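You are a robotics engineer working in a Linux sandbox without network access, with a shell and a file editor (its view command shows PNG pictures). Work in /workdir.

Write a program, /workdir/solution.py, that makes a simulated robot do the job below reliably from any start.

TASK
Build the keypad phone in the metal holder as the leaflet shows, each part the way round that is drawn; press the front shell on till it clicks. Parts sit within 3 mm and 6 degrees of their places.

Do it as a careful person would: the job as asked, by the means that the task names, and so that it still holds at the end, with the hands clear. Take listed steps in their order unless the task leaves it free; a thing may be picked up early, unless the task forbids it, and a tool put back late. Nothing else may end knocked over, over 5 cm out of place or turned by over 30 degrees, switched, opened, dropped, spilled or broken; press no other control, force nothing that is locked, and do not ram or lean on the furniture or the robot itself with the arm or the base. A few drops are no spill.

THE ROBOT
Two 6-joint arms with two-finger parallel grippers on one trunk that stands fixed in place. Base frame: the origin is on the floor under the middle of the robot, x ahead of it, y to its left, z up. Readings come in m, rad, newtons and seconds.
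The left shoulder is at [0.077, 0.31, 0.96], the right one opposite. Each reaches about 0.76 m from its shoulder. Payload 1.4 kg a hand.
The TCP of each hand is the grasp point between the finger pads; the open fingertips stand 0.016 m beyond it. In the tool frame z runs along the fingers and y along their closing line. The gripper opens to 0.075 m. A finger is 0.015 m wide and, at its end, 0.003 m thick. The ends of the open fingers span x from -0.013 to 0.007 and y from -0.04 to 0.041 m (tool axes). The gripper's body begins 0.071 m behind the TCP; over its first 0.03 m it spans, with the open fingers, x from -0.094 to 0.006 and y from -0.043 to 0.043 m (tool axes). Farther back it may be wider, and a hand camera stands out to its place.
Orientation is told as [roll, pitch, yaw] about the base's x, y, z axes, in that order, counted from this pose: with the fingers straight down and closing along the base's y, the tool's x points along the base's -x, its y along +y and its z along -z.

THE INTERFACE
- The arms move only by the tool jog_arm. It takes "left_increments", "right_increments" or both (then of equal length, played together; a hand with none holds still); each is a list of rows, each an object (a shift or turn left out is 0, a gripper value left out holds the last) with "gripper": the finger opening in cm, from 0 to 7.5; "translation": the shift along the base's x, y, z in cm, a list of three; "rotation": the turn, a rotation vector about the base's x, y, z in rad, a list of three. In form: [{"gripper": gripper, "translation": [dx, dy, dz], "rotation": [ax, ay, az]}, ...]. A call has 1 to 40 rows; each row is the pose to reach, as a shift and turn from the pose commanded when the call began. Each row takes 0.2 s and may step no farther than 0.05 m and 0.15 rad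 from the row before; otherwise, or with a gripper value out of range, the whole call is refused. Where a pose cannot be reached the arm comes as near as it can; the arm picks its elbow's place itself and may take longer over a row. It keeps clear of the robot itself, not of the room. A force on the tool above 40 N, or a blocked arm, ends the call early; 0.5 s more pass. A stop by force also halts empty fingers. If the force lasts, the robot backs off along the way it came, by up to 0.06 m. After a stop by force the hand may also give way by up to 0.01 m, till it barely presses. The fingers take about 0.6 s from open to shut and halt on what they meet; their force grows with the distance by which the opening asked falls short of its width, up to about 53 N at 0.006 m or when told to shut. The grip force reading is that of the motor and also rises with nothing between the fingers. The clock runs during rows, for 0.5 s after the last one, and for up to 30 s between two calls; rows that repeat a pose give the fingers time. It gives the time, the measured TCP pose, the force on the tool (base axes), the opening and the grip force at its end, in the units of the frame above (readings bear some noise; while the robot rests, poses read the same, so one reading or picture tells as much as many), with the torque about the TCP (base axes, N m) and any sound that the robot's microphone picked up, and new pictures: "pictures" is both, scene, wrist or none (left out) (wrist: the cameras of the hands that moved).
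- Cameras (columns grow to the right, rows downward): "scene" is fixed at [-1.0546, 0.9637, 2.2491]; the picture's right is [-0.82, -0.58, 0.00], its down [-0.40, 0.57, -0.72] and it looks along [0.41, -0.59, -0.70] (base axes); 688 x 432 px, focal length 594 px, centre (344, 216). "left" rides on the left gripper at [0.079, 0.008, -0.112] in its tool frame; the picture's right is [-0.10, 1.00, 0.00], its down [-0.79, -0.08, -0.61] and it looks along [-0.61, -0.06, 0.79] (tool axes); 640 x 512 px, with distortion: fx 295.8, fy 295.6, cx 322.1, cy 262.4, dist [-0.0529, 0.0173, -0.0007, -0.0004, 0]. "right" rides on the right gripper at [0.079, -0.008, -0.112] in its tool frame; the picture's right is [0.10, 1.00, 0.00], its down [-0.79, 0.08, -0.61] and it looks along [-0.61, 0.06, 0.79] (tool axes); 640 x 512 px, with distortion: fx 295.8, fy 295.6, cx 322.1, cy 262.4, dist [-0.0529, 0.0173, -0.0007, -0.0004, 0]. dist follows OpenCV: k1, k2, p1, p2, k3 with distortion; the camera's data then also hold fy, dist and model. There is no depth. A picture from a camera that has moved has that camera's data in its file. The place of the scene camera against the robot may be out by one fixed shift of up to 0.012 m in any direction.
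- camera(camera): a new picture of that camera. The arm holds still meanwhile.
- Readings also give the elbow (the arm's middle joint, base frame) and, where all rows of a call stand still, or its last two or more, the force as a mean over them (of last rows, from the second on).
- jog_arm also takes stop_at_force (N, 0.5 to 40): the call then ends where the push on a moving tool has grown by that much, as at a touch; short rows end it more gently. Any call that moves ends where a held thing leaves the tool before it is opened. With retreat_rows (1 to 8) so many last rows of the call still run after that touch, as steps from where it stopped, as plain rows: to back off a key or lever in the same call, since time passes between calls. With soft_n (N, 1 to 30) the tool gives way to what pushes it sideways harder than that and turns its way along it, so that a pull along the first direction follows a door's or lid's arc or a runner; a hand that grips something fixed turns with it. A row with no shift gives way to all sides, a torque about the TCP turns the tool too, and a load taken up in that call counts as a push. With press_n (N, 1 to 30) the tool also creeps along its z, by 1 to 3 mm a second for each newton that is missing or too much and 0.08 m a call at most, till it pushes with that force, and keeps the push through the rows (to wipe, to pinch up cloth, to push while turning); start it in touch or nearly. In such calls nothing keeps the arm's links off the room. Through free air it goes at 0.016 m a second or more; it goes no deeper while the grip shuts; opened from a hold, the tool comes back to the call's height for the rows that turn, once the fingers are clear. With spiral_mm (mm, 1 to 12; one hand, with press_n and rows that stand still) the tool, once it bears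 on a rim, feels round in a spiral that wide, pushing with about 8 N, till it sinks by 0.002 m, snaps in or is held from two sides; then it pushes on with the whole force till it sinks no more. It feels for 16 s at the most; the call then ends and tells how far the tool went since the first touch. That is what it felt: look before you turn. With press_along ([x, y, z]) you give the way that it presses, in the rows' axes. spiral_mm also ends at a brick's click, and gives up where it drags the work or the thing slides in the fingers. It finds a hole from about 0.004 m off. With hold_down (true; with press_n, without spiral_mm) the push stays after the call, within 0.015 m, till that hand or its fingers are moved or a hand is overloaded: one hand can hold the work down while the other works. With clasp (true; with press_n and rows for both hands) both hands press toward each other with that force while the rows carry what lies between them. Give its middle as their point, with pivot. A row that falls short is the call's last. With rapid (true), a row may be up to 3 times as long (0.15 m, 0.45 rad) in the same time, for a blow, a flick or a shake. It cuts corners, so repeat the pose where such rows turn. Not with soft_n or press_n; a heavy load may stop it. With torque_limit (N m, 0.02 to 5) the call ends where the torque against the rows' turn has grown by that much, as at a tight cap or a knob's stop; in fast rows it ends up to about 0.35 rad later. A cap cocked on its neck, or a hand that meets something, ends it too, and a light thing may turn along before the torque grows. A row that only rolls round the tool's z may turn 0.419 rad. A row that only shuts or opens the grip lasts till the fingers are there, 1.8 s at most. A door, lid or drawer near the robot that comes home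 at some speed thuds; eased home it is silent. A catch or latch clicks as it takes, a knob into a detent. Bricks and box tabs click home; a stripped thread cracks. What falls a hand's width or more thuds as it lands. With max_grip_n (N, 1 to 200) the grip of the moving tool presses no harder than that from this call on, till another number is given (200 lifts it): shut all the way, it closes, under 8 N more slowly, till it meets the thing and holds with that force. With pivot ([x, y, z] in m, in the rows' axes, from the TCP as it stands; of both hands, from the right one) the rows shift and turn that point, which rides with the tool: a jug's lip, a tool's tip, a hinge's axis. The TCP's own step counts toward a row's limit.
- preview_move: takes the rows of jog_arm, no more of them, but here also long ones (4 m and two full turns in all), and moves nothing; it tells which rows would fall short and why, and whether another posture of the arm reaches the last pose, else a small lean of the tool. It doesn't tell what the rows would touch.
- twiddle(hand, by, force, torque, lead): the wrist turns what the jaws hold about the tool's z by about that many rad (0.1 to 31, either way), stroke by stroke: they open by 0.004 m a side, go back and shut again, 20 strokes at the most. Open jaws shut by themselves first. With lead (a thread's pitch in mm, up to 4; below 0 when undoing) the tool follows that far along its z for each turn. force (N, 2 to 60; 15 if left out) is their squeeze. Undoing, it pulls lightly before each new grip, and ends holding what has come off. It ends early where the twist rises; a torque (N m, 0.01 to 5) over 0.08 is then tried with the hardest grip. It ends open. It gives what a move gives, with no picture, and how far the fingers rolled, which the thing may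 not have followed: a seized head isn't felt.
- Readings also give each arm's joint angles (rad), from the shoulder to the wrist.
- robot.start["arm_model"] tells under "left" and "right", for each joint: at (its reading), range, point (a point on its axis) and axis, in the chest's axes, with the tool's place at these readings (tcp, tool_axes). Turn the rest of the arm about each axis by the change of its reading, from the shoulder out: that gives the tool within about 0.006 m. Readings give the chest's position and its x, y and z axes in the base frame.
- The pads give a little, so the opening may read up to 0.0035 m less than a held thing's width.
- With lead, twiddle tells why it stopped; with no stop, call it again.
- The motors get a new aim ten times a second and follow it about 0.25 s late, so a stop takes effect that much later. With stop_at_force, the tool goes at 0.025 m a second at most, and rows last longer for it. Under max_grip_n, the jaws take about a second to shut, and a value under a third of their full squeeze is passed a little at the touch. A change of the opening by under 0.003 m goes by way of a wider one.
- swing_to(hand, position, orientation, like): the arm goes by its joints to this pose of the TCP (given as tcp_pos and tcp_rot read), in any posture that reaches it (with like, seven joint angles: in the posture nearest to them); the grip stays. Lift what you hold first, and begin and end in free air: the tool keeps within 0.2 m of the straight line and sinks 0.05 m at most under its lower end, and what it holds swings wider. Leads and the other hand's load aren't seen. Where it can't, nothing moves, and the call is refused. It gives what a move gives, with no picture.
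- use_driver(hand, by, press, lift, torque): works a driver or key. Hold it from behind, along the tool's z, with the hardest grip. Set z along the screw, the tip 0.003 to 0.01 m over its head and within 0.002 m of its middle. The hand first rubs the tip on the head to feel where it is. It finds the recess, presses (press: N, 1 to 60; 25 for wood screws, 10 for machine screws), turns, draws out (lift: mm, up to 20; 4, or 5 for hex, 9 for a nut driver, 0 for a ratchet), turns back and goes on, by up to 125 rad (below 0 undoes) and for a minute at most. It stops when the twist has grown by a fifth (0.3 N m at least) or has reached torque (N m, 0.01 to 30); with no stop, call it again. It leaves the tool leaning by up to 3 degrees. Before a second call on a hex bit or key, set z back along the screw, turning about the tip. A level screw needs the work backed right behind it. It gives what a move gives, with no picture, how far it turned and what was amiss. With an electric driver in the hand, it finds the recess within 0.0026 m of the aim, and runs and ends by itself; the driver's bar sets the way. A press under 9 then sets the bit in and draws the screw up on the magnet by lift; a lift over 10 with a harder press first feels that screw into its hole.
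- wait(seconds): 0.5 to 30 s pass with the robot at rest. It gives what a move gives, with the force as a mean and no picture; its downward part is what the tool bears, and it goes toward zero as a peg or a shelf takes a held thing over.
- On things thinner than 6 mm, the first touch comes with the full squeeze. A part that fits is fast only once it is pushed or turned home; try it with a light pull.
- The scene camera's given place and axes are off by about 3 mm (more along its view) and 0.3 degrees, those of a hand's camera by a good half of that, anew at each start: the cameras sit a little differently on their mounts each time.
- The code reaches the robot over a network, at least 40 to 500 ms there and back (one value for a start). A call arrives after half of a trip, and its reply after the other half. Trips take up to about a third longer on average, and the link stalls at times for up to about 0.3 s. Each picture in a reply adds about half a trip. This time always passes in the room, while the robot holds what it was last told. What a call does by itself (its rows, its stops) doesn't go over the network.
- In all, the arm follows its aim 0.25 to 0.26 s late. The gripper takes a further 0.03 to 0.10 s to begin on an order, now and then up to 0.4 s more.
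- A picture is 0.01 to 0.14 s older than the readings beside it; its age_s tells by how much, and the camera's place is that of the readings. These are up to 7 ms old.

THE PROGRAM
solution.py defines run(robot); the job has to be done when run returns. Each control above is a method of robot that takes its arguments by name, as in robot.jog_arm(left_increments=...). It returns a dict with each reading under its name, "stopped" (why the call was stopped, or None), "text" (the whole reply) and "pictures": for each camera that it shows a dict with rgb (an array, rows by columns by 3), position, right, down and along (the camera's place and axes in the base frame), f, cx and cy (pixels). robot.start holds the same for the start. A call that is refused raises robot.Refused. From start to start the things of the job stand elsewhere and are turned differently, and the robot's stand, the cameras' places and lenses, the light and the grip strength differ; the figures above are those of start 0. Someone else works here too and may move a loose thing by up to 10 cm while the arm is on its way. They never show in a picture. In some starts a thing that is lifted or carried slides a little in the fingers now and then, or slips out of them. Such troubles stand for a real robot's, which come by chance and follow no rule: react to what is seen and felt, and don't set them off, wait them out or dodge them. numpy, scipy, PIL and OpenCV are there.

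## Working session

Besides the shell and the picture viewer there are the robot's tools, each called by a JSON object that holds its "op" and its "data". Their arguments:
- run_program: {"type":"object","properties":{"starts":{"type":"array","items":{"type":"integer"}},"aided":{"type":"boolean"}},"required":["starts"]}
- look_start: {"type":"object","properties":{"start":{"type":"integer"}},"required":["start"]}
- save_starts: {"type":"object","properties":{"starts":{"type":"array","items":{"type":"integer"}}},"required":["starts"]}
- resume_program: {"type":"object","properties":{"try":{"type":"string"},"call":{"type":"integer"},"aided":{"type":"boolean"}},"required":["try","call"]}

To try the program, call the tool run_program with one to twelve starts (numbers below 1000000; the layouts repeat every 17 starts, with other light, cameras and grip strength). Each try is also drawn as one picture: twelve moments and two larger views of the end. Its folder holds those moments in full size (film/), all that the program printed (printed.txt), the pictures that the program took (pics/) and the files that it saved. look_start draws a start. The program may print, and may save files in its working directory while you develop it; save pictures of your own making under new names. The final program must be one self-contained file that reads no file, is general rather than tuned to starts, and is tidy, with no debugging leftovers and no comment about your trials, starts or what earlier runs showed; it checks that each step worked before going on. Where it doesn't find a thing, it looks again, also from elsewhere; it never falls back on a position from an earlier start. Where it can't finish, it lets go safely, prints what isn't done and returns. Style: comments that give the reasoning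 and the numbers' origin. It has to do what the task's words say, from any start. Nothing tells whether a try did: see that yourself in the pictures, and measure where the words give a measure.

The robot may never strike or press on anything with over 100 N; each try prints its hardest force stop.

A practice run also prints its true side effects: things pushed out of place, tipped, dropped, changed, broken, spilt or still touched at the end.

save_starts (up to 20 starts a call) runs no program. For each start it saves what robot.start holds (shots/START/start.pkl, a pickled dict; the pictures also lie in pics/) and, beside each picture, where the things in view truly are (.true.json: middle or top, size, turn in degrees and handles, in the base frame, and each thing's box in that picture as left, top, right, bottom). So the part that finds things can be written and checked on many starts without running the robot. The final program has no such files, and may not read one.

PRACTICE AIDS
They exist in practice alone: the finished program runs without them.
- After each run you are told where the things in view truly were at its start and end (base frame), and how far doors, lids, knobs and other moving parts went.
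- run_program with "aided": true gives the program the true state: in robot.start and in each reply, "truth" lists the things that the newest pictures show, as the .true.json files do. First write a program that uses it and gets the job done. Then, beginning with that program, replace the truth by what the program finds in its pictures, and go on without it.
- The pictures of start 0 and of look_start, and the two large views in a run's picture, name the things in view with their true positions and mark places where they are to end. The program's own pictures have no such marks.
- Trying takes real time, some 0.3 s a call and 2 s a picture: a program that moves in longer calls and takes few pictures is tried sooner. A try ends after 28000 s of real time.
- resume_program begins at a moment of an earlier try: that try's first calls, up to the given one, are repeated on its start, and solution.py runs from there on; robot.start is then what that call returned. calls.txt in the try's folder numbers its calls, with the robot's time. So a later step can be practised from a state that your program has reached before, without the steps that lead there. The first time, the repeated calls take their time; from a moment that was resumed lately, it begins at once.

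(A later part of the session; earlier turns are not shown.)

```bash
cd /workdir; cat src/g_job.py
```

```text
# --------------------------------------------------------------------------
# The job.
# --------------------------------------------------------------------------

GRIP_FORCE = 15          # N; the parts weigh a few grams
MOVED = spread(4, 1.5, 3, 7)             # how far a thing that was nudged is sought around its place
TIPPED = spread(2, 2, 18, 7)             # and a small part that may lean on its pocket's wall
PUSH = 4.0               # commanded beyond the seat; the arm gives about 1 mm for each newton
BAR = np.array([0, -1.0, 12.8])          # on the front shell, between its windows
SLID = np.diag([2.5, 0.3, 2.5, 0.03, 0.15, 0.03]) ** 2   # how a part can slide between the pads (tool axes)


class Setback(Failure):
    """A step went wrong in a way that another try can mend."""


def lay_out():
    """The holder, the mats, and the parts in the leaflet's order."""
    fixed = (0.1, 0.05)
    holder = Thing('holder', holder_shape(), PLATE, fixed)
    rear = Part('rear shell', rear_shape(), holder, (0, 0, 0), 4,
                [(0.6,), (1.4,), (6, 53, 50, 12), (6, -53, 50, 12)], lying=(6, 10))
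    board = Part('main board', board_shape(), rear, (0, 0, 9.1), 3.1, [(-3,), (0.3,)])
    battery = Part('battery', battery_shape(), rear, (0, -24.05, 1.2), 3, [(2.9,), (3.6,)])
    torch = Part('torch', torch_shape(), rear, (0, 48.15, 1.2), 3, [(2.9,), (3.6,)])
    speaker = Part('loudspeaker', speaker_shape(), rear, (0, 14.1, 1.2), 3, [(2.9,), (3.6,)])
    motor = Part('motor', motor_shape(), rear, (9.5, 32.1, 1.2), 3, [(2.9,), (3.6,)])
    lens = Part('rear camera', lens_shape(), rear, (-9.5, 32.1, 1.2), 3, [(2.9,), (3.6,)])
    earpiece = Part('earpiece', earpiece_shape(), board, (0, 49.5, 1.25), 2.7, [(2.3,), (1.6,)])
    display = Part('display', display_shape(), board, (0, 20.3, 1.25), 2, [(1.1,), (1.9,)])
    keypad = Part('keypad', keypad_shape(), board, (0, -29, 1.25), 2, [(1.1,), (1.9,)])
    front = Part('front shell', front_shape(), rear, (0, 0, 4), 9, [(6,), (8.6,)], height=MAT + 2, lying=(5, 4))
    mats = []
    for name, length, homes in (
            ('left mat', 270, {rear: (50, -65), battery: (-45, -90), speaker: (-45, -10), lens: (-45, 45),
                               motor: (-45, 100), torch: (40, 60)}),
            ('right mat', 290, {board: (-50, -80), display: (45, -100), earpiece: (45, -25), keypad: (45, 55),
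                                front: (-50, 75)})):
        stands = [(*home, *(0.7 * part.shape.size[[1, 0] if part in (speaker, torch) else [0, 1]]))
                  for part, home in homes.items() if part is not front]
        mats.append(Thing(name, mat_shape(length, stands), TABLE, fixed))
        for part, home in homes.items():
            part.home = mats[-1], flat(*home, (MAT if part is front else STAND) - TABLE)
    crosswise = [flat(yaw=side * angle * DEGREE) for side in (-1, 1) for angle in (90, 78, 102, 66, 114)]
    rear.rests = [(holder, turn) for turn in crosswise]
    for part, stand in ((battery, battery), (display, display), (front, board), (board, board), (keypad, keypad)):
        part.rests = [(stand.home[0], stand.home[1] @ turn) for turn in crosswise]
    for part in (earpiece, display, keypad):     # both arms reach the board's stand
        part.rests += [(board.home[0], board.home[1] @ flat(yaw=yaw)) for yaw in (0, math.pi)]
    for part in (torch, speaker, motor, lens):
        part.pad = battery, (0, 8, 6.7)
    earpiece.pad = board, (0, 21, 1.25)
    for part in (torch, speaker, motor, lens, earpiece):
        part.rests += [(part.pad[0], flat(*part.pad[1], k * math.pi / 4)) for k in range(8)]
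    return holder, mats, [rear, battery, torch, speaker, motor, lens, board, earpiece, display, keypad, front]


class Job:
    def __init__(self, robot):
        self.robot = robot
        self.holder, self.mats, self.parts = lay_out()
        self.rear, self.motor, self.front = (self.parts[k] for k in (0, 4, -1))
        # Large things are sought first: they explain edges that small ones might be taken for.
        by_size = sorted(self.parts, key=lambda part: -norm(part.shape.size))
        self.world = World(robot, [self.holder] + by_size[:3] + self.mats + by_size[3:])
        self.busy = list(self.world.arms)        # the arms that are not parked
        self.hold = self.taken_from = None       # the last part's move, and where the part lay
        self.is_gauged = False                   # whether a touch has told how the part lies in the fingers
        self.unseen = 0                          # pictures in a row that did not show it there
        self.peels, self.is_peeled = 0, False    # see peel()

    def park(self, arm):
        arm.go(hand_pose(280, -430 * arm.chain.mirror, 920), look=False)
        self.busy.remove(arm)

    def make_way(self, arm):
        for other in [other for other in self.busy if other is not arm]:
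            self.park(other)

    def is_clear(self, arm, goal):
        self.make_way(arm)
        return arm.is_clear(goal)

    def go(self, arm, goal, opening=None):
        """Moves one arm, with the other out of its way, and looks."""
        self.make_way(arm)
        self.busy = [arm]
        arm.go(goal, opening)
        self.look(arm)
        self.note('go', twist(inv(arm.tool()[0]) @ goal)[:3] @ goal[:3, :3].T * -1)  #D

    def note(self, *words):  #D
        np.set_printoptions(precision=2, suppress=True, linewidth=200)  #D
        print(f'[{self.robot.n} {self.world.arm.reply["time"]:.0f}s {self.world.arm.side[0]}]', *words, '|', ' '.join(f'{t.name[:6]}:{t.fit.share:.2f}/{t.fit.cost:.0f}' for t in self.world.things if t.fit))  #D
#D
    def look(self, arm):
        self.world.look(arm)
        if arm.opening > 8 and not any(part.hand is arm for part in self.parts):
            self.world.calibrate()

    # ---- finding ----

    def reach(self, point, tip, arm=None):
        """An arm and a pose, as upright as may be, that bring a point of the tool to a point in the room."""
        arms = [arm] if arm else sorted(self.world.arms, key=lambda arm: norm(point[:2] - arm.chain.points[0, :2]))
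        for arm, lean in itertools.product(arms, LEANS):
            outward = point[:2] - arm.chain.points[0, :2]
            goal = hand_pose(*point, 0.6 * math.atan2(outward[1], outward[0]), lean) @ inv(flat(*tip))
            joints = arm.chain.inverse(goal)
            if arm.chain.slack(joints) > 0.1 and joints[2] > 0.6 and self.is_clear(arm, goal):
                return arm, goal
        return None, None

    def view(self, point, distance, arm=None, ahead=0):
        """Looks at a point along the fingers, or with the hand so far ahead of it; False if no arm gets there."""
        arm, goal = self.reach(point, (ahead, 0, distance), arm)
        if arm:
            self.go(arm, goal, 75)
        return arm is not None

    def is_free(self, thing, pose):
        """Whether a thing that is sought can lie at a pose."""
        if thing in self.mats:
            return self.holder.known and (pose[1, 3] > self.world.pose(self.holder)[1, 3]) == (thing is self.mats[0])
        return not any(norm((self.world.pose(other) - pose)[:2, 3]) < 5 for other in self.parts
                       if other.known and other.fit and other.shape.is_small)

    def notice(self):
        """Seeks all that is still unknown in the newest picture."""
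        for thing in self.world.things:
            if not thing.known and self.world.seek(thing, functools.partial(self.is_free, thing)):
                self.note('found', thing.name, self.world.pose(thing)[:3, 3], round(yaw_of(self.world.pose(thing)) / DEGREE, 1), round(tilt_of(self.world.pose(thing)) / DEGREE, 1), thing.fit.shares)  #D
                if thing in self.mats and self.world.pose(thing)[0, 1] < 0:
                    self.world.turn(thing, math.pi)

    def find(self, thing, around):
        """Looks over the bench, outward from a point, from high up and then from nearer."""
        grid = [np.array([x, y, STAND]) for x in (270, 380, 490, 590) for y in range(-280, 321, 150)]
        grid.sort(key=lambda point: norm(point - around))
        views = [(around, 130), (around, 65)] + [(point, 130) for point in grid[:4]]
        views += [(point, 65) for point in grid[:6]] + [(point, 110) for point in grid[4:]]
        for point, distance in views:
            if not thing.known and self.view(point, distance):
                self.notice()
        if not thing.known:
            raise Failure(f'the {thing.name} is nowhere to be seen')

    def survey(self):
        """Each arm learns its errors at the holder, then looks over its mat."""
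        self.find(self.holder, np.array([430, 30, STAND]))
        for arm in sorted(self.world.arms, key=lambda arm: arm not in self.busy):
            for ahead, aside in ((0, 0), (-70, 140), (50, 140)):
                if self.view(self.world.pose(self.holder)[:3, 3] + [ahead, -aside * arm.chain.mirror, 0], 130, arm):
                    self.notice()
        for part in self.parts:
            mat, home = part.home
            if mat.known:
                self.check_mat(mat)
                stand = (self.world.pose(mat) @ home)[:3, 3]
                # Things get moved by 10 cm at most: what was found farther off is in doubt.
                part.known &= part is self.rear or norm(self.world.pose(part)[:3, 3] - stand) < 130
                if not part.known and self.view(stand, 65):
                    self.notice()

    def check_mat(self, mat):
        """A mat has few edges. Where most of its parts lie aside of their stands, it is misjudged."""
        shifts = [mapped(inv(self.world.pose(mat)), self.world.pose(part)[:3, 3]) - part.home[1][:3, 3]
                  for part in self.parts[1:-1] if part.known and part.home[0] is mat]
        if len(shifts) > 2 and norm(shift := np.median(shifts, 0)[:2]) > 8:
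            self.note('MAT', shift)  #D
            self.world.kalman.reset(mat.estimate, self.world.pose(mat) @ flat(*shift), spread(3, 0.1, 0.05, 1))

    # ---- moving a part ----

    def lying(self, part):
        """A loose part's pose. A tilt within the fit's errors is taken for none."""
        pose = self.world.pose(part)
        return levelled(pose) if tilt_of(pose) < 3 * DEGREE else pose

    def confirm(self, part):
        """Makes sure that the newest picture shows a loose part where it is thought to be."""
        if not part.fit and not self.world.retrace(part, (MOVED, TIPPED) if part.shape.is_small else (MOVED,)):
            part.known = False
            self.notice()
            raise Setback(f'the {part.name} is not where it was')

    def holds(self, part):
        """The fingers shut all the way when a part slips out."""
        return part.hand is not None and part.hand.opening > 0.5 * min(part.shape.size[:2])

    def confirm_held(self, part):
        """Makes sure that the part is in the hand, and measures it anew if it has slid."""
        if not self.holds(part):
            raise Setback(f'the {part.name} has slipped out')
        share = part.fit.share if part.fit and part.fit.cost < 14 else 0
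        into_part = adjoint(inv(part.estimate.value))
        # It counts as slid only if it fits clearly better elsewhere.
        if share < 0.8 and self.world.track(part, into_part @ SLID @ into_part.T, max(0.62, share + 0.18)):
            self.is_gauged = False
            self.note('slid', twist(self.hold.grip.pose @ part.estimate.value), share)  #D
        self.unseen = 0 if part.fit else self.unseen + 1
        if not part.fit: self.note('unseen')  #D
        if self.unseen > 2:
            raise Setback(f'the {part.name} is not to be seen in the fingers')

    def pick(self, part, move):
        arm, grip, world = move.arm, move.grip, self.world
        opening = min(75, grip.width + 2 * move.gaps[0])
        planned = self.lying(part)
        self.go(arm, raised(planned @ grip.pose, 50), max(opening, 40))
        self.confirm(part)
        mat, home = part.home
        if part is self.rear:
            self.notice()        # it may lie across another part
        elif part.shape.is_small and mat.known:
            # Pictures leave a small part's height in doubt by 2 mm; the stand under it does not.
            offset = inv(world.pose(mat) @ home) @ world.pose(part)
            if norm(offset[:3, 3]) < 7 and offset[2, 3] > -4:
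                self.note('stand', offset[:3, 3])  #D
                world.pin(part, mat, home @ flat(*offset[:2, 3], 0, yaw_of(offset)), spread(50, 0.1, 0.3, 50))
        if np.abs(mapped(planned, part.shape.corners) - mapped(self.lying(part), part.shape.corners)).max() > 8:
            raise Setback(f'the {part.name} has moved')

        def off_grip():
            """How far the fingertips are from the grip: along the pads, across them, and up."""
            goal = self.lying(part) @ grip.pose
            miss = mapped(arm.tool()[0], FINGERTIP) - mapped(goal, FINGERTIP)
            return np.abs(miss @ flat(yaw=yaw_of(goal))[:3, :3])

        def approach(height):
            self.go(arm, raised(self.lying(part) @ grip.pose, height), opening)
            self.confirm(part)
            return off_grip()

        hover = part.shape.size[2] - grip.tip + 3 + max(part.shape.size) / 2 * math.sin(tilt_of(self.lying(part)))
        approach(hover + 6)
        for _ in range(4):
            miss = approach(hover)
            self.note('hover', miss)  #D
            if miss[0] < 2.5 and miss[1] < 0.5 * move.gaps[0]:
                break
        for attempt in range(9):
            miss = approach(0)
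            self.note('down', miss)  #D
            if (miss < np.array([1.3, 1.0, 0.5]) * (1 + 0.15 * attempt)).all():
                arm.grip(0, max_grip_n=GRIP_FORCE)
                self.note('crept', off_grip())  #D
                if off_grip()[2] < 1.1 + 0.06 * attempt + (part.shape.size[0] > 40):    # the arm may have crept meanwhile
                    break
                arm.grip(opening)
                world.kalman.loosen(part.estimate, spread(1, 0.2, 1, 3))
        else:
            raise Setback(f'the fingers do not get down around the {part.name}')
        self.hold, self.taken_from, self.is_gauged, self.unseen = move, self.lying(part), False, 0
        world.hand_over(part, arm)
        part.lying = 6, 12       # from now on it may end up askew
        self.note('shut', round(arm.opening, 2), grip.width, arm.reply[arm.side + '_finger_force'])  #D
        if not grip.width - 4.5 < arm.opening < grip.width + 2.5:
            self.release(part, 4)
            raise Setback(f'the fingers did not close on the {part.name}')
        world.centre(part, grip.pose)
        before = part.estimate.value  #D
        under = self.lying_under(part) if part is self.rear and not self.is_peeled else None
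        if under:
            self.peel(part, under)
        else:
            arm.follow(arm.rise(22), look=True)
            self.look(arm)
            self.confirm_held(part)
        self.note('lifted', round(arm.opening, 2), twist(inv(grip.pose) @ inv(part.estimate.value)), twist(inv(before) @ part.estimate.value))  #D

    def lying_under(self, part):
        """Another part that this one lies across, or None."""
        for other in self.parts:
            if other.known and other is not part:
                points = mapped(inv(self.world.pose(part)) @ self.world.pose(other), other.shape.points)
                if (np.abs(points[:, :2]) < part.shape.size[:2] / 2).all(1).any():
                    return other
        return None

    def peel(self, part, under):
        """Lifts a part off another, whose ribs may be caught in it.

        It is rolled about its long edge, which meanwhile holds the other down.
        Each new try rolls farther and presses harder.
        """
        arm, world = part.hand, self.world
        side = np.sign((inv(world.pose(part)) @ world.pose(under))[0, 3])
        edge = inv(arm.tool()[0]) @ world.pose(part) @ flat(side * part.shape.size[0] / 2)
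        angle, push = min(14 + 3 * self.peels, 20) * DEGREE, min(6 + 3 * self.peels, 12)
        self.peels += 1
        stages = [(0, 0), (0, -push), (angle / 2, -push), (angle, -push), (angle, 16), (0, 28)]
        path = [raised(arm.command @ edge @ motion([0, 0, 0, 0, side * roll, 0]) @ inv(edge), height)
                for a, b in itertools.pairwise(stages) for roll, height in np.linspace(a, b, 7)[1:]]
        arm.follow(path, look=True)
        self.look(arm)
        self.confirm_held(part)
        if not under.fit and not world.track(under, MOVED):
            under.known = False
            raise Setback(f'the {under.name} has come up with the {part.name}')
        self.is_peeled = True

    def offsets(self, part, base, place):
        """Where the corners of the part's underside are, from their places."""
        corners = part.shape.corners
        return mapped(inv(self.world.pose(base) @ place) @ self.world.pose(part), corners) - corners

    def miss(self, part, move):
        """How far the held part's worst corner is aside of its place, and how high the part is."""
        self.confirm_held(part)
        slide = twist(move.grip.pose @ part.estimate.value)
        if move.seating and (norm(slide[:3]) > 5 or norm(slide[3:]) > 12 * DEGREE):
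            raise Setback(f'the {part.name} has slid in the fingers')
        offsets = self.offsets(part, move.base, move.place)
        self.note('at', offsets.mean(0), norm(offsets[:, :2], axis=1).max().round(2), np.sqrt(np.diag(self.world.kalman.doubt(self.world.relative(self.world.locate(move.base), part)[1]))[:3]), move.arm.reply[move.arm.side + '_ft_force'])  #D
        return norm(offsets[:, :2], axis=1).max(), offsets[:, 2].mean()

    def carry(self, part, move, height):
        """Brings the held part to a height over its place."""
        self.go(move.arm, raised(self.world.pose(move.base) @ move.place @ inv(part.estimate.value), height))
        return self.miss(part, move)

    def touch_down(self, part, move):
        """Brings the held part down on a stand or a pad.

        One picture cannot tell a small part's distance from the camera; the
        height of what it touches does.
        """
        self.carry(part, move, 15)
        for attempt in range(8):
            aside, height = self.carry(part, move, 3)
            # A stand is 0.7 times as wide as its part; a pad is wider than it.
            tolerance = 4 if move.base in self.parts else (0.15 + 0.01 * attempt) * min(*part.shape.size[:2], 15) + 0.3
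            if aside < tolerance:
                move.arm.sink(height + PUSH + 1)
                self.look(move.arm)
                self.confirm_held(part)
                heights = self.offsets(part, move.base, move.place)[:, 2]
                self.note('TOUCH', heights, move.arm.reply[move.arm.side + '_ft_force'])  #D
                # Its lowest corner touches; as the arm is soft, a tilted part is turned half way back.
                self.world.pin(part, move.base, raised(move.place, np.ptp(heights) / 4), spread(50, 0.15, 50, 50))
                self.is_gauged = True
                if self.miss(part, move)[0] < 1.3 * tolerance:
                    return
        raise Setback(f'the {part.name} does not come down where it should')

    def insert(self, part, move):
        """Sets the held part into its seat. Each try begins above the guides."""
        arm, world = move.arm, self.world

        def is_down(limit):
            world.kalman.loosen(move.base.estimate, spread(0.08, 0.01, 0.01, 0.05))     # it has play too
            self.look(arm)
            if part is self.front and self.has_clicked():
                return True
            aside, height = self.miss(part, move)
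            return height < limit and aside < 1

        hover = part.entry + 1.5
        if not part.pad:
            self.carry(part, move, hover + 16)
            self.carry(part, move, hover + 4)
        for attempt in range(12):
            if part.pad and not self.is_gauged:
                self.touch_down(part, move.onto(*part.pad))
                self.note('tips', mapped(inv(part.estimate.value), FINGERTIP)[2].round(2), move.grip.tip)  #D
                # Fingertips that reach this far down would land on the pocket's walls.
                if mapped(inv(part.estimate.value), FINGERTIP)[2] < part.entry - 1.7:
                    self.release(part, GAPS[1])
                    raise Setback(f'the {part.name} sits too deep in the fingers')
                self.carry(part, move, hover + 5)
            aside, height = self.carry(part, move, hover)
            if aside > 0.6 + 0.06 * attempt or (part.pad and not self.is_gauged):
                continue
            arm.sink(height + (2 * PUSH if part is self.front else PUSH))
            self.note('sunk')  #D
            if is_down(1.0):
                return
            offset = world.pose(move.base)[:3, :3] @ move.place[:3, :3] @ self.offsets(part, move.base, move.place).mean(0)
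            if norm(offset[:2]) < 1.8:
                arm.rub(-np.r_[offset[:2], 2])
                self.note('rubbed')  #D
                # Below the chamfer, what holds it up is the fingertips: it will drop the rest.
                if is_down(np.clip(part.entry - 1.3, 1, 3)):
                    return
        raise Setback(f'the {part.name} does not go into its place')

    def release(self, part, gap):
        """Opens the fingers by a gap and draws them straight up."""
        arm = part.hand
        self.world.hand_over(part, None)
        arm.grip(arm.opening + 0.5 + 2 * gap)        # the pads had given by 0.5 mm
        self.world.kalman.loosen(part.estimate, spread(0.5, 0.6, 2, 1.5))
        arm.follow(arm.rise(25), look=True)
        self.look(arm)

    def seat_near(self, part):
        """Of the seats that are the same to a part, the one it is nearest to; and its corners' offsets."""
        return min(((seat, self.offsets(part, part.parent, seat)) for seat in part.seats), key=lambda pair: norm(pair[1]))

    def check_seat(self, part):
        """Looks at a part that was put in from more nearly above: one view cannot tell high from near."""
        world = self.world
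        self.view(world.pose(part)[:3, 3], 45, world.arm, ahead=30)
        self.confirm(part)
        seat, offsets = self.seat_near(part)
        self.note('SEAT', part.name, offsets.mean(0), norm(offsets[:, :2], axis=1).max().round(2), offsets[:, 2])  #D
        # The front shell may still ride on its catches. What comes out alike again and again is a bias
        # of the pictures, so the limits grow, though not to the 3 mm that the task allows.
        slack = 0.3 * min(part.checks, 3)
        part.checks += 1
        if (norm(offsets[:, :2], axis=1).max() > 1.6 + slack
                or offsets[:, 2].max() > (3.5 if part is self.front else 1.45 + slack)):
            return False
        # From here on it is a landmark for its base, within the pocket's play.
        size = norm(part.shape.size[:2])
        world.kalman.loosen(part.estimate, spread(0.1, 0.2, 20 / size, 10 / size))
        world.pin(part, part.parent, seat, spread(0.3, 2 if part is self.front else 0.2, 15 / size, 40 / size))
        return True

    def way_back(self, part):
        """The move that lays the held part down again: on its pad, where it lay, or from the phone onto its stand."""
        if part.pad:
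            return self.hold.onto(*part.pad) if self.hold.seating else self.hold
        arm, grip, gap = self.hold.arm, self.hold.grip, self.hold.gaps[0]
        place = inv(self.world.pose(self.holder)) @ self.taken_from
        mat, home = part.home
        if mat.known and part is not self.rear and (np.abs(place[:2, 3]) < self.rear.shape.size[:2] / 2).all():
            places = [home @ flat(yaw=quarter * math.pi / 2) for quarter in range(4)]
            for move in Planner(self.world, part).moves(self.taken_from, mat, places, False):
                if move.arm is arm and move.grip is grip:
                    return move
        return Move(arm, grip, (gap, gap), self.holder, place, False, 0)

    def recover(self, part):
        """After a setback: what is still held is laid down again, and the hand goes up."""
        arm = part.hand or self.world.arm
        if self.holds(part):
            back = self.way_back(part)
            with contextlib.suppress(Setback, Stopped):
                self.touch_down(part, back)
                return self.release(part, back.gaps[1])
            # Failing that, the tool goes to where it would be with the part as it was taken.
            with contextlib.suppress(Stopped):
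                for height in (15, 5, 1) if self.holds(part) else ():
                    self.go(arm, raised(self.world.pose(back.base) @ back.place @ back.grip.pose, height))
        if part.hand:
            self.release(part, 2.5)
        elif arm.reading[2, 3] < TRANSIT:
            arm.follow(arm.rise(25), look=True)
            self.look(arm)

    def advance(self, part):
        """Takes a part one move further: onto a stand for a new grip, or into its seat."""
        mat, home = part.home
        if part is self.motor and mat.known:         # it is round, but laid out square to its mat
            self.world.turn(part, yaw_of(inv(self.world.pose(part)) @ self.world.pose(mat)))
        move = Planner(self.world, part).plan(self.lying(part), self.is_clear)
        if move is None:
            part.known = False
            raise Setback(f'no grip on the {part.name} takes it to its seat')
        self.note('PLAN', part.name, move.arm.side, 'lean', round(move.grip.lean / DEGREE), 'tip', move.grip.tip, 'width', move.grip.width, 'gaps', move.gaps, 'to', move.base.name, round(yaw_of(move.place) / DEGREE), 'yaw', round(move.arm.chain.heading(self.lying(part) @ move.grip.pose)[1] / DEGREE), 'cost', round(move.cost, 1))  #D
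        move.grip.cost += 0.7        # should this fail, other grips get their turn
        self.pick(part, move)
        if move.seating:
            self.insert(part, move)
        else:
            self.touch_down(part, move)
        self.release(part, move.gaps[1])

    def has_clicked(self):
        return any(arm.clicked for arm in self.world.arms)

    def install(self, part):
        for arm in self.world.arms:
            arm.clicked = False
        for _ in range(14):
            try:
                mat, home = part.home
                self.find(part, self.world.pose(part)[:3, 3] if part.estimate.value[2, 3] else
                          (self.world.pose(mat) @ home)[:3, 3])
                if np.abs(self.seat_near(part)[1]).max() < 4:
                    # A front shell that has clicked must not be lifted: the whole phone would come along.
                    if self.check_seat(part) or (part is self.front and self.has_clicked()):
                        part.installed = True
                        return
                    print(f'Trying again: the {part.name} is not down in its seat.')
                self.advance(part)
            except (Setback, Stopped) as setback:
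                print(f'Trying again: {setback}.')
                self.setbacks = getattr(self, 'setbacks', 0) + 1  #D
                if self.setbacks > LIMIT: raise Failure('too many setbacks')  #D
                self.recover(part)
        raise Failure(f'the {part.name} could not be fitted')

    def snap(self):
        """Unless it clicked when it was pushed on, presses the front shell with the shut fingertips."""
        world, front = self.world, self.front
        if self.has_clicked():
            return
        arm, goal = self.reach(mapped(world.pose(front), BAR), FINGERTIP)
        if arm is None:
            raise Failure('the front shell is out of reach')
        hold = inv(world.pose(front)) @ goal
        for depth in (12, 22, 32):       # each mm gives 0.5 to 1 N
            for height in (25, 8, 3, 3, 3, 3):
                self.go(arm, raised(world.pose(front) @ hold, height), 0)
                self.confirm(front)
                miss = mapped(inv(world.pose(front)) @ arm.tool()[0], FINGERTIP) - BAR
                self.note('over', miss)  #D
                if height == 3 and norm(miss[:2]) < 2:
                    break
            arm.sink(miss[2] + depth)
            self.note('PRESS', depth, arm.clicked, arm.reply[arm.side + '_ft_force'], mapped(inv(world.pose(front)) @ arm.tool()[0], FINGERTIP) - BAR)  #D
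            world.kalman.loosen(front.estimate, spread(0.3, 1.5, 1, 0.3))
            arm.follow(arm.rise(25), look=True)
            self.look(arm)
            self.note('after', twist(inv(world.pose(front.parent) @ front.seats[0]) @ world.pose(front)))  #D
            if self.has_clicked():
                return
        raise Failure('the front shell does not click')

    def withdraw(self):
        """Lays down what is still held and takes the hands away."""
        steps = [functools.partial(self.recover, part) for part in self.parts if part.hand]
        for step in steps + [functools.partial(self.park, arm) for arm in self.busy]:
            try:
                step()
            except (Failure, self.robot.Refused) as failure:
                print(f'While withdrawing: {failure}.')


def run(robot):
    job = Job(robot)
    job = restore(job)  #D
    if job.holder.known: job.survey = lambda: None  #D
    try:
        job.survey()
        for part in job.parts:
            if part.installed: continue  #D
            checkpoint(job, part.name)  #D
            job.install(part)
        checkpoint(job, 'press')  #D
        job.snap()
        print('The phone is built, and its front shell has clicked on.')
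    except (Failure, robot.Refused) as failure:
        undone = [f'fitting the {part.name}' for part in job.parts if not part.installed]
        print(f'Giving up: {failure}. Not done: {", ".join(undone + ["pressing the front shell on"])}.')
    finally:
        job.withdraw()
```

```bash
cd /workdir; cat src/e_world.py
```

```text
# --------------------------------------------------------------------------
# What is where.
# --------------------------------------------------------------------------

class Thing:
    def __init__(self, name, shape, height=STAND, lying=(6, 2)):
        self.name, self.shape = name, shape
        self.height = height         # where its underside is expected,
        self.lying = lying           # and how sure that and its levelness are (mm, degrees)
        self.estimate = None         # its pose in the room, or in the hand that holds it
        self.known = False
        self.hand = None
        self.fit = None              # the fit that confirmed it in the last picture


class World:
    def __init__(self, robot, things):
        self.kalman = Filter()
        self.arms = [Arm(robot, side, self.kalman) for side in ('left', 'right')]
        self.things = things
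        for thing in things:
            thing.estimate = self.kalman.add(np.eye(4), np.eye(6))
        self.arm = self.picture = None       # the newest picture, and whose it is

    def locate(self, thing):
        pose, rows = thing.estimate.value, self.kalman.rows(thing.estimate)
        if thing.hand is None:
            return pose, rows
        tool, tool_rows = thing.hand.tool()
        return tool @ pose, rows + adjoint(inv(pose)) @ tool_rows

    def pose(self, thing):
        return self.locate(thing)[0]

    def relative(self, base, thing):
        """A thing's pose and rows in the axes of a (pose, rows) pair."""
        pose, rows = self.locate(thing)
        pose = inv(base[0]) @ pose
        return pose, rows - adjoint(inv(pose)) @ base[1]

    def hand_over(self, thing, hand):
        """From now on the thing moves with this hand; with None, it stays where it is."""
        self.kalman.recast(thing.estimate, *(self.relative(hand.tool(), thing) if hand else self.locate(thing)))
        thing.hand = hand

    def turn(self, thing, yaw):
        """Counts a thing's axes as turned, where it looks the same so."""
        self.kalman.recast(thing.estimate, thing.estimate.value @ flat(yaw=yaw),
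                           adjoint(flat(yaw=-yaw)) @ self.kalman.rows(thing.estimate))

    def centre(self, part, grip):
        """Closing fingers push a part into their middle and turn it flat against them."""
        into_part = adjoint(inv(part.estimate.value))
        self.kalman.loosen(part.estimate, into_part @ np.diag([0.5, 3, 0.4, 0.05, 0.015, 0.1]) ** 2 @ into_part.T)
        squeeze = into_part @ np.diag([50, 0.15, 50, 0.015, 1, 0.008]) ** 2 @ into_part.T
        self.kalman.update(lambda: (part.estimate.value, self.kalman.rows(part.estimate)),
                           inv(grip), inv(squeeze), np.zeros(6))

    def pin(self, thing, base, place, play):
        """Takes in that a thing is at a place on a base, within a play (a covariance)."""
        self.kalman.update(lambda: self.relative(self.locate(base), thing), place, inv(play), np.zeros(6))

    def neighbours(self, pose, distance, but):
        return [thing for thing in self.things if thing.known and thing is not but and
                norm((self.pose(thing) - pose)[:2, 3]) < distance + norm(thing.shape.size[:2]) / 2]

    def visibility(self, thing, pose, alone=False):
        """A function that tells which of the thing's edge points the newest picture shows."""
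        camera, shape = self.arm.camera()[0], thing.shape
        screens = [(gripper_solids(self.arm.opening), self.arm.mount.value, 1.5)]
        for other in () if alone else self.neighbours(camera @ pose, norm(shape.size[:2]) / 2 + 50, thing):
            screens.append((other.shape.solids, inv(self.pose(other)) @ camera, 0.4))

        def visible(pose):
            points = mapped(pose, shape.points)
            shown = shape.facing(inv(pose)[:3, 3]) & self.picture.covers(points)
            points *= 1 - 2 / norm(points, axis=1, keepdims=True)    # clear of what it lies on
            for solids, frame, margin in screens:
                shown[shown] = ~hidden(solids, frame[:3, 3], mapped(frame, points[shown]), margin)
            return np.flatnonzero(shown)
        return visible

    def fit_floor(self, shape, pose):
        """The errors of a fit that no number of edge points averages away."""
        distance, size = norm(pose[:3, 3]), norm(shape.size[:2])
        blur = 0.25 * distance / self.picture.focal[0]
        ray = pose[:3, 3] @ pose[:3, :3] / distance
        floor = np.diag([blur] * 3 + [2.5 * blur / size] * 3) ** 2
        # A small thing's size in the picture errs alike every time, so it tells little of its distance.
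        floor[:3, :3] += np.outer(ray, ray) * ((1.5 + (45 / size) ** 2) * blur * distance / size) ** 2
        return floor

    def take_in(self, fit, shape, predict):
        soften = inv(np.eye(6) + fit.weights @ self.fit_floor(shape, fit.pose))
        self.kalman.update(predict, fit.pose, soften @ fit.weights, soften @ fit.pull)

    def fit_known(self, thing, leeway=0):
        """A known thing's fit where it is expected, or None."""
        expected, rows = self.relative(self.arm.camera(), thing)
        if norm(expected[:3, 3]) > 330 + thing.shape.size[1]:
            return None
        doubt = self.kalman.doubt(rows) + leeway
        held = thing.hand is not None        # then it lies in the fingers' shadow
        fit = self.picture.fit(thing.shape, expected, doubt + self.fit_floor(thing.shape, expected),
                               self.visibility(thing, expected), lenient=held)
        if not fit or len(fit.found) < 10 or fit.cost > 25:
            return None
        if fit.share < (0.35 if held else 0.45 if len(fit.found) > 80 else 0.58):
            return None
        # Sought more than some 9 mm around, a few edges may fit anything.
        return fit if np.trace(doubt[:2, :2]) < 2 * 3 ** 2 or self.plausible(thing, fit) else None

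    def track(self, thing, leeway=0, least=0):
        """Confirms a known thing; with leeway (a covariance), also if it has moved that much."""
        fit = self.fit_known(thing, leeway)
        if not fit or fit.share < least:
            return False
        self.kalman.loosen(thing.estimate, leeway)
        self.take_in(fit, thing.shape, lambda: self.relative(self.arm.camera(), thing))
        thing.fit = fit
        return True

    def retrace(self, thing, leeways):
        """Confirms a thing with that leeway which gives the best fit."""
        fits = [(fit.merit, k) for k, leeway in enumerate(leeways) if (fit := self.fit_known(thing, leeway))]
        return bool(fits) and self.track(thing, leeways[max(fits)[1]])

    def agree(self, fits, a, b):
        """Whether two things' fits lie to each other as their estimates do."""
        pose, rows = self.relative(self.locate(a), b)
        doubt = self.kalman.doubt(rows)
        for thing, carry in ((a, adjoint(inv(pose))), (b, np.eye(6))):
            blur = inv(fits[thing].weights + inv(spread(30, 30, 10, 10))) + self.fit_floor(thing.shape, fits[thing].pose)
            doubt = doubt + carry @ blur @ carry.T
        error = twist(inv(fits[a].pose @ pose) @ fits[b].pose)
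        return error @ inv(doubt) @ error < 30

    def track_all(self):
        """Gives how many of the large things in view are confirmed, less how many are not."""
        things = [thing for thing in self.things if thing.known and thing.hand in (None, self.arm)]
        fits = {thing: fit for thing in things if (fit := self.fit_known(thing))}
        # The first fit pins the camera down for the others. A thing that was moved
        # would mislead, so it is the clearest of those that most others agree with.
        ranks = {a: (sum(self.agree(fits, a, b) for b in fits), fits[a].merit) for a in fits}
        balance = 0
        for thing in sorted(things, key=lambda thing: ranks.get(thing, (0, 0)), reverse=True):
            pose = self.relative(self.arm.camera(), thing)[0]
            if self.track(thing):
                balance += not thing.shape.is_small
            elif norm(pose[:3, 3]) < 300 and len(self.visibility(thing, pose)(pose)) > 80:
                balance -= not thing.shape.is_small
        return balance

    def look(self, arm):
        """Takes in the picture that came with the arm's last move."""
        self.arm, self.picture = arm, Picture(arm.reply['pictures'][arm.side])
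        for thing in self.things:
            thing.fit = None
        if self.track_all() < -1:        # then it is the arm that is misjudged
            print('RECAL', arm.robot.n)  #D
            for thing in self.things:
                thing.fit = None
            self.kalman.loosen(arm.errors, ARM_ERRORS / 2)
            self.track_all()

    def calibrate(self):
        """The open fingers in the picture tell how the camera sits on the hand."""
        mount, shape = self.arm.mount, fingers_shape(self.arm.opening)

        def predict():
            return inv(mount.value), -adjoint(mount.value) @ self.kalman.rows(mount)
        expected, rows = predict()
        doubt = self.kalman.doubt(rows) + self.fit_floor(shape, expected)
        fit = self.picture.fit(shape, expected, doubt, lambda pose: np.arange(len(shape.points)))
        if fit and fit.share > 0.7:
            self.take_in(fit, shape, predict)
            return True
        return False

    def plausible(self, thing, fit):
        """Whether a fit is good enough to take for the thing, found anew."""
        shape = thing.shape
        facing = shape.facing(inv(fit.pose)[:3, 3])
        facing, found = (np.bincount(shape.group[which], minlength=len(shape.groups)) for which in (facing, fit.found))
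        needed = np.minimum(10, 0.3 * facing)

        def colours(points):
            return sample(self.picture.log, self.picture.project(mapped(fit.pose, points)))

        def colour(points):
            return np.median(colours(points), 0)

        if thing.name == 'holder':       # with its strip covered, a bare other end tells the way round
            turned = fit.pose @ flat(yaw=math.pi)
            in_view = (shape.group[self.visibility(thing, turned)(turned)] == 1).mean() > 0.1
            if in_view and np.abs(np.diff(colours(np.array([(x, 73, 0) for x in range(-22, 23, 4)])))).max() < 0.3:
                needed[1:] = 0, 16
        if (min(fit.shares.values()) < 0.4 or (found < needed).any()
                or len(fit.shown) < min(90, 0.55 * facing.sum()) or fit.cost > 20):
            return False
        if shape.is_small:
            # Any clutter gives so short an outline some edges: the mark and the colour must fit too.
            marks = fit.shown[shape.group[fit.shown] == 1]
            around, within = (colour(shape.points[marks] + out * shape.outward[marks]) for out in (1, -1.4))
            if thing.name == 'motor' and np.diff(within - around).min() < 0.08:
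                return False             # its mark is blue, unlike the holder's screws
            return fit.share + fit.shares.get('mark', 0) > 1.45 and norm(np.diff(around) + shape.tint) < 0.3
        if thing.name == 'keypad':       # the mended phone has the same keys in a green shell
            if colour(np.array([(x, y, 4) for x in (-22.5, 22.5) for y in range(-20, 21, 5)])) @ CUES['green'] > 0.2:
                return False
        # The edges of parts that lie in a row can pass for half of a mat's end.
        return fit.share > 0.68 and fit.shares.get('ends', 1) > 0.6

    def seek(self, thing, within=lambda pose: True):
        """Searches the whole of the newest picture for a thing."""
        camera, camera_rows = self.arm.camera()
        shape, picture = thing.shape, self.picture
        blocked = np.zeros(picture.rgb.shape[:2], np.float32)
        for side in (-1, 1):
            finger = np.r_[FINGER_POINTS, [(x, y, -60) for x in (9, -60) for y in (0, 26)]]
            finger = (finger + [0, self.arm.opening / 2, 0]) * [1, side, 1]
            pixels = picture.project(mapped(inv(self.arm.mount.value), finger))
            cv2.fillConvexPoly(blocked, cv2.convexHull(pixels.astype(np.int32)), 1)
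        blocked = cv2.dilate(blocked, np.ones((7, 7)))
        prior = spread(15, *thing.lying, 15)
        best = None
        for pose in filter(within, picture.proposals(shape, camera, thing.height, blocked)):
            fits = []
            # An outline looks the same either way round, so both ways compete.
            for yaw in (0, math.pi) if shape.turns == 1 else (0,):
                expected = inv(camera) @ pose @ flat(yaw=yaw)
                unsure = self.kalman.doubt(adjoint(inv(expected)) @ camera_rows)
                # The proposal is where the picture shows the thing, whatever its distance.
                ray = expected[:3, 3] @ expected[:3, :3] / norm(expected[:3, 3])
                scope = spread(0.4 + norm(shape.size) / 80, 0.1, thing.lying[1] / 2, 3)
                scope[:3, :3] += np.outer(ray, ray) * (thing.lying[0] ** 2 + unsure[2, 2]) / 2
                scope[3:5, 3:5] += unsure[3:5, 3:5]
                # A small part may lie higher than expected, on what would otherwise hide it.
                visible = self.visibility(thing, expected, alone=shape.is_small)
                fits.append(picture.fit(shape, expected, prior + unsure, visible, scope))
            fit = max(filter(None, fits), key=lambda fit: fit.merit, default=None)
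            # Of a part that the picture's border or a finger cuts, a corner would fit several ways round.
            whole = fit and (shape.size[0] > 80 or len(self.visibility(thing, fit.pose, alone=True)(fit.pose))
                             > 0.85 * shape.facing(inv(fit.pose)[:3, 3]).sum())
            if whole and self.plausible(thing, fit) and (best is None or fit.merit > best.merit):
                best = fit
            if best and best.share > 0.85 and len(best.found) > 90:
                break
        if best is None:
            return False
        found = camera @ best.pose
        self.kalman.reset(thing.estimate, flat(*found[:2, 3], thing.height, yaw_of(found)), prior)
        thing.known, thing.hand, thing.fit = True, None, best
        self.take_in(best, shape, lambda: self.relative(self.arm.camera(), thing))
        return True
```

```bash
cd /workdir; grep "SEAT\|PLAN\|Trying\|^CP" runs/027_start98/notes.txt | cut -c1-200; cat runs/027_start98/printed.txt | tail -20; cat dev/t_plan.py
```

```text
CP rear shell call 16
[25 77s r] PLAN rear shell left lean 10 tip 6 width 50 gaps (4.5, 4.5) to holder 0 yaw -19 cost 2.3 | holder:0.95/2 front :0.86/2 rear s:0.85/0 left m:1.00/1 keypad:0.81/2
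[44 140s l] SEAT rear shell [0.16 0.24 0.37] 0.41 [ 0.14 -0.07  0.6   0.81] | holder:1.00/2 front :0.92/1 rear s:0.94/3 main b:0.63/1 left m:1.00/0 keypad:0.75/0 torch:1.00/0
CP battery call 44
[46 140s l] PLAN battery left lean 5 tip 2.9 width 52.0 gaps (4.5, 4.5) to rear shell 0 yaw 90 cost 2.3 | holder:1.00/2 front :0.92/1 rear s:0.94/3 main b:0.63/1 left m:1.00/0 keypad:0.75/0 torch:1.00
[65 206s l] SEAT battery [-0.33 -0.15  0.67] 0.46 [0.79 0.93 0.55 0.41] | holder:1.00/1 front :0.87/0 rear s:0.99/1 main b:0.84/1 left m:1.00/0 batter:1.00/1 keypad:0.67/2 torch:0.99/1 earpie:0.67/2
CP torch call 65
[68 206s l] PLAN torch left lean 20 tip 2.9 width 16.2 gaps (4.5, 1.6) to rear shell 180 yaw -91 cost 2.9 | holder:1.00/1 front :0.87/0 rear s:0.99/1 main b:0.84/1 left m:1.00/0 batter:1.00/1 keypad:0
[88 277s l] SEAT torch [0.21 0.02 0.33] 0.28 [0.47 0.34 0.2  0.33] | holder:1.00/2 front :0.94/0 rear s:0.99/1 left m:0.83/0 batter:0.95/1 keypad:0.90/1 torch:0.96/1
CP loudspeaker call 88
[91 277s l] PLAN loudspeaker left lean 10 tip 2.9 width 24.0 gaps (4.5, 4.5) to rear shell 180 yaw -90 cost 1.3 | holder:1.00/2 front :0.94/0 rear s:0.99/1 left m:0.83/0 batter:0.95/1 keypad:0.90/1 to
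[109 337s l] SEAT loudspeaker [-0.33  0.27  0.06] 0.53 [-0.07 -0.13  0.19  0.25] | holder:1.00/1 front :0.95/1 rear s:0.97/2 left m:1.00/0 batter:0.97/5 keypad:0.81/1 loudsp:0.72/1 torch:0.87/1
CP motor call 109
[112 337s l] PLAN motor left lean 10 tip 2.9 width 12.0 gaps (4.5, 4.5) to rear shell 0 yaw 0 cost 0.8 | holder:1.00/1 front :0.95/1 rear s:0.97/2 left m:1.00/0 batter:0.97/5 keypad:0.81/1 loudsp:0.72
[133 407s l] SEAT motor [ 0.37 -0.31  0.05] 0.49 [ 0.16  0.1  -0.05  0.01] | holder:1.00/1 front :0.83/0 rear s:0.98/1 left m:1.00/0 batter:0.96/1 keypad:0.85/1 loudsp:0.65/3 torch:0.96/2 motor:0.98/1
CP rear camera call 133
[136 407s l] PLAN rear camera left lean 10 tip 2.9 width 12.0 gaps (4.5, 1.6) to rear shell 90 yaw 0 cost 1.7 | holder:1.00/1 front :0.83/0 rear s:0.98/1 left m:1.00/0 batter:0.96/1 keypad:0.85/1 loud
[156 475s l] SEAT rear camera [-0.21  0.11  0.01] 0.23 [-0.05 -0.22  0.06  0.23] | holder:1.00/1 front :0.83/0 rear s:0.96/1 left m:0.93/0 batter:0.93/2 keypad:0.87/1 loudsp:0.73/2 torch:0.99/1 motor:
CP main board call 156
[162 483s l] PLAN main board left lean 5 tip -3 width 40.7 gaps (4.5, 4.5) to rear shell 0 yaw -2 cost 0.7 | holder:1.00/1 front :0.83/0 rear s:0.96/1 left m:0.93/0 batter:0.93/2 keypad:0.87/1 loudsp:
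[179 538s l] SEAT main board [0.16 0.1  0.02] 0.19 [ 0.29  0.06 -0.25 -0.02] | holder:0.99/1 front :0.93/0 rear s:0.91/1 main b:0.92/2 left m:1.00/0 keypad:0.78/1
CP earpiece call 179
[183 546s l] PLAN earpiece right lean 5 tip 2.3 width 14.0 gaps (4.5, 4.5) to main board 180 yaw -3 cost 0.6 | holder:0.99/1 front :0.93/0 rear s:0.91/1 main b:0.92/2 left m:1.00/0 keypad:0.78/1
[205 613s r] SEAT earpiece [-0.23  0.1  -0.28] 0.35 [-0.72 -0.23  0.15 -0.34] | holder:0.96/2 front :0.79/2 rear s:0.81/1 main b:0.95/3 left m:1.00/0 earpie:0.87/5
CP display call 205
Trying again: no grip on the display takes it to its seat.
Trying again: no grip on the display takes it to its seat.
Trying again: no grip on the display takes it to its seat.
Trying again: no grip on the display takes it to its seat.
Trying again: no grip on the display takes it to its seat.
Trying again: no grip on the display takes it to its seat.
Trying again: no grip on the display takes it to its seat.
Trying again: no grip on the display takes it to its seat.
Trying again: no grip on the display takes it to its seat.
Trying again: no grip on the display takes it to its seat.
Trying again: no grip on the display takes it to its seat.
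Trying again: no grip on the display takes it to its seat.
Trying again: no grip on the display takes it to its seat.
Trying again: no grip on the display takes it to its seat.
Giving up: too many setbacks. Not done: fitting the display, fitting the keypad, fitting the front shell, pressing the front shell on.
real seconds 1369
"""t_plan.py [layouts]: the moves that the planner would choose, from true poses"""
import sys,os; from replay import *; import dbg; from dbg import *
class R:
    class Refused(Exception): pass
def things(k):
    T={}
    for f in glob.glob(f'/workdir/shots/{k}/pics/*.true.json'):
        for t in json.load(open(f))['things']: T[NAMES.get(t['name'],t['name'])]=t
    return T
def setup(k):
    r=R(); r.start=pickle.load(open(f'/workdir/shots/{k}/start.pkl','rb')); r.n=0; job=Job(r); w=job.world; T=things(k)
    def put(t,p): t.estimate.value=p; t.known=True
    def pose(n,z): t=T[n]; return flat(1000*t['centre'][0],1000*t['centre'][1],z,(t['yaw']-(0))*DEGREE)
    m=T['mended phone']['centre'] if 'mended phone' in T else None
    b=T['brown mailer left inner wall']['centre'] if m is None else None
    put(job.holder,flat(1000*m[0]+50,1000*m[1]+340,PLATE,-math.pi/2) if m else flat(1000*b[0]+50,1000*b[1]+461,PLATE,-math.pi/2))
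    P={p.name:p for p in job.parts}
    for mat,n in zip(job.mats,('torch','keypad')):
        put(mat,pose(n,STAND)@flat(yaw=-math.pi/2*(n=='torch'))@inv(P[n].home[1]))
    for p in job.parts:
        turn={'battery':2,'display':2,'torch':1,'loudspeaker':1}.get(p.name,0)
        put(p,pose(p.name,MAT if p is job.front else 1000*T[p.name]['centre'][2]-6) if p in(job.rear,job.front) else w.pose(p.home[0])@p.home[1]@flat(yaw=turn*math.pi/2))
    def is_clear(arm,goal):
        return CLEAR(arm,goal)

    return job
CLEAR=lambda arm,goal:True
if __name__=='__main__':
  for k in map(int,sys.argv[1:]) if sys.argv[1:] else range(17):
    job=setup(k); w=job.world; out=[]
    for p in job.parts:
        s=''
        for i in range(4):
            start=w.pose(p); m=Planner(w,p).plan(start,CLEAR)
            if m is None: s+=' NONE'; break
            end=w.pose(m.base)@m.place; e=[m.arm.chain.inverse(raised(x@m.grip.pose,5))[2] for x in(start,end)]
            s+=f' {m.arm.side[0]}{round(m.grip.lean/DEGREE)}/{min(e):.2f}'+('' if m.cost<6 else f'({m.cost:.0f})'); p.estimate.value=end
            if m.seating: break
        p.estimate.value=w.pose(p.parent)@p.seats[0]; out.append(p.name[:3]+s)
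    print(k,w.pose(job.holder)[:2,3].round(),' |'.join(out),flush=True)
```

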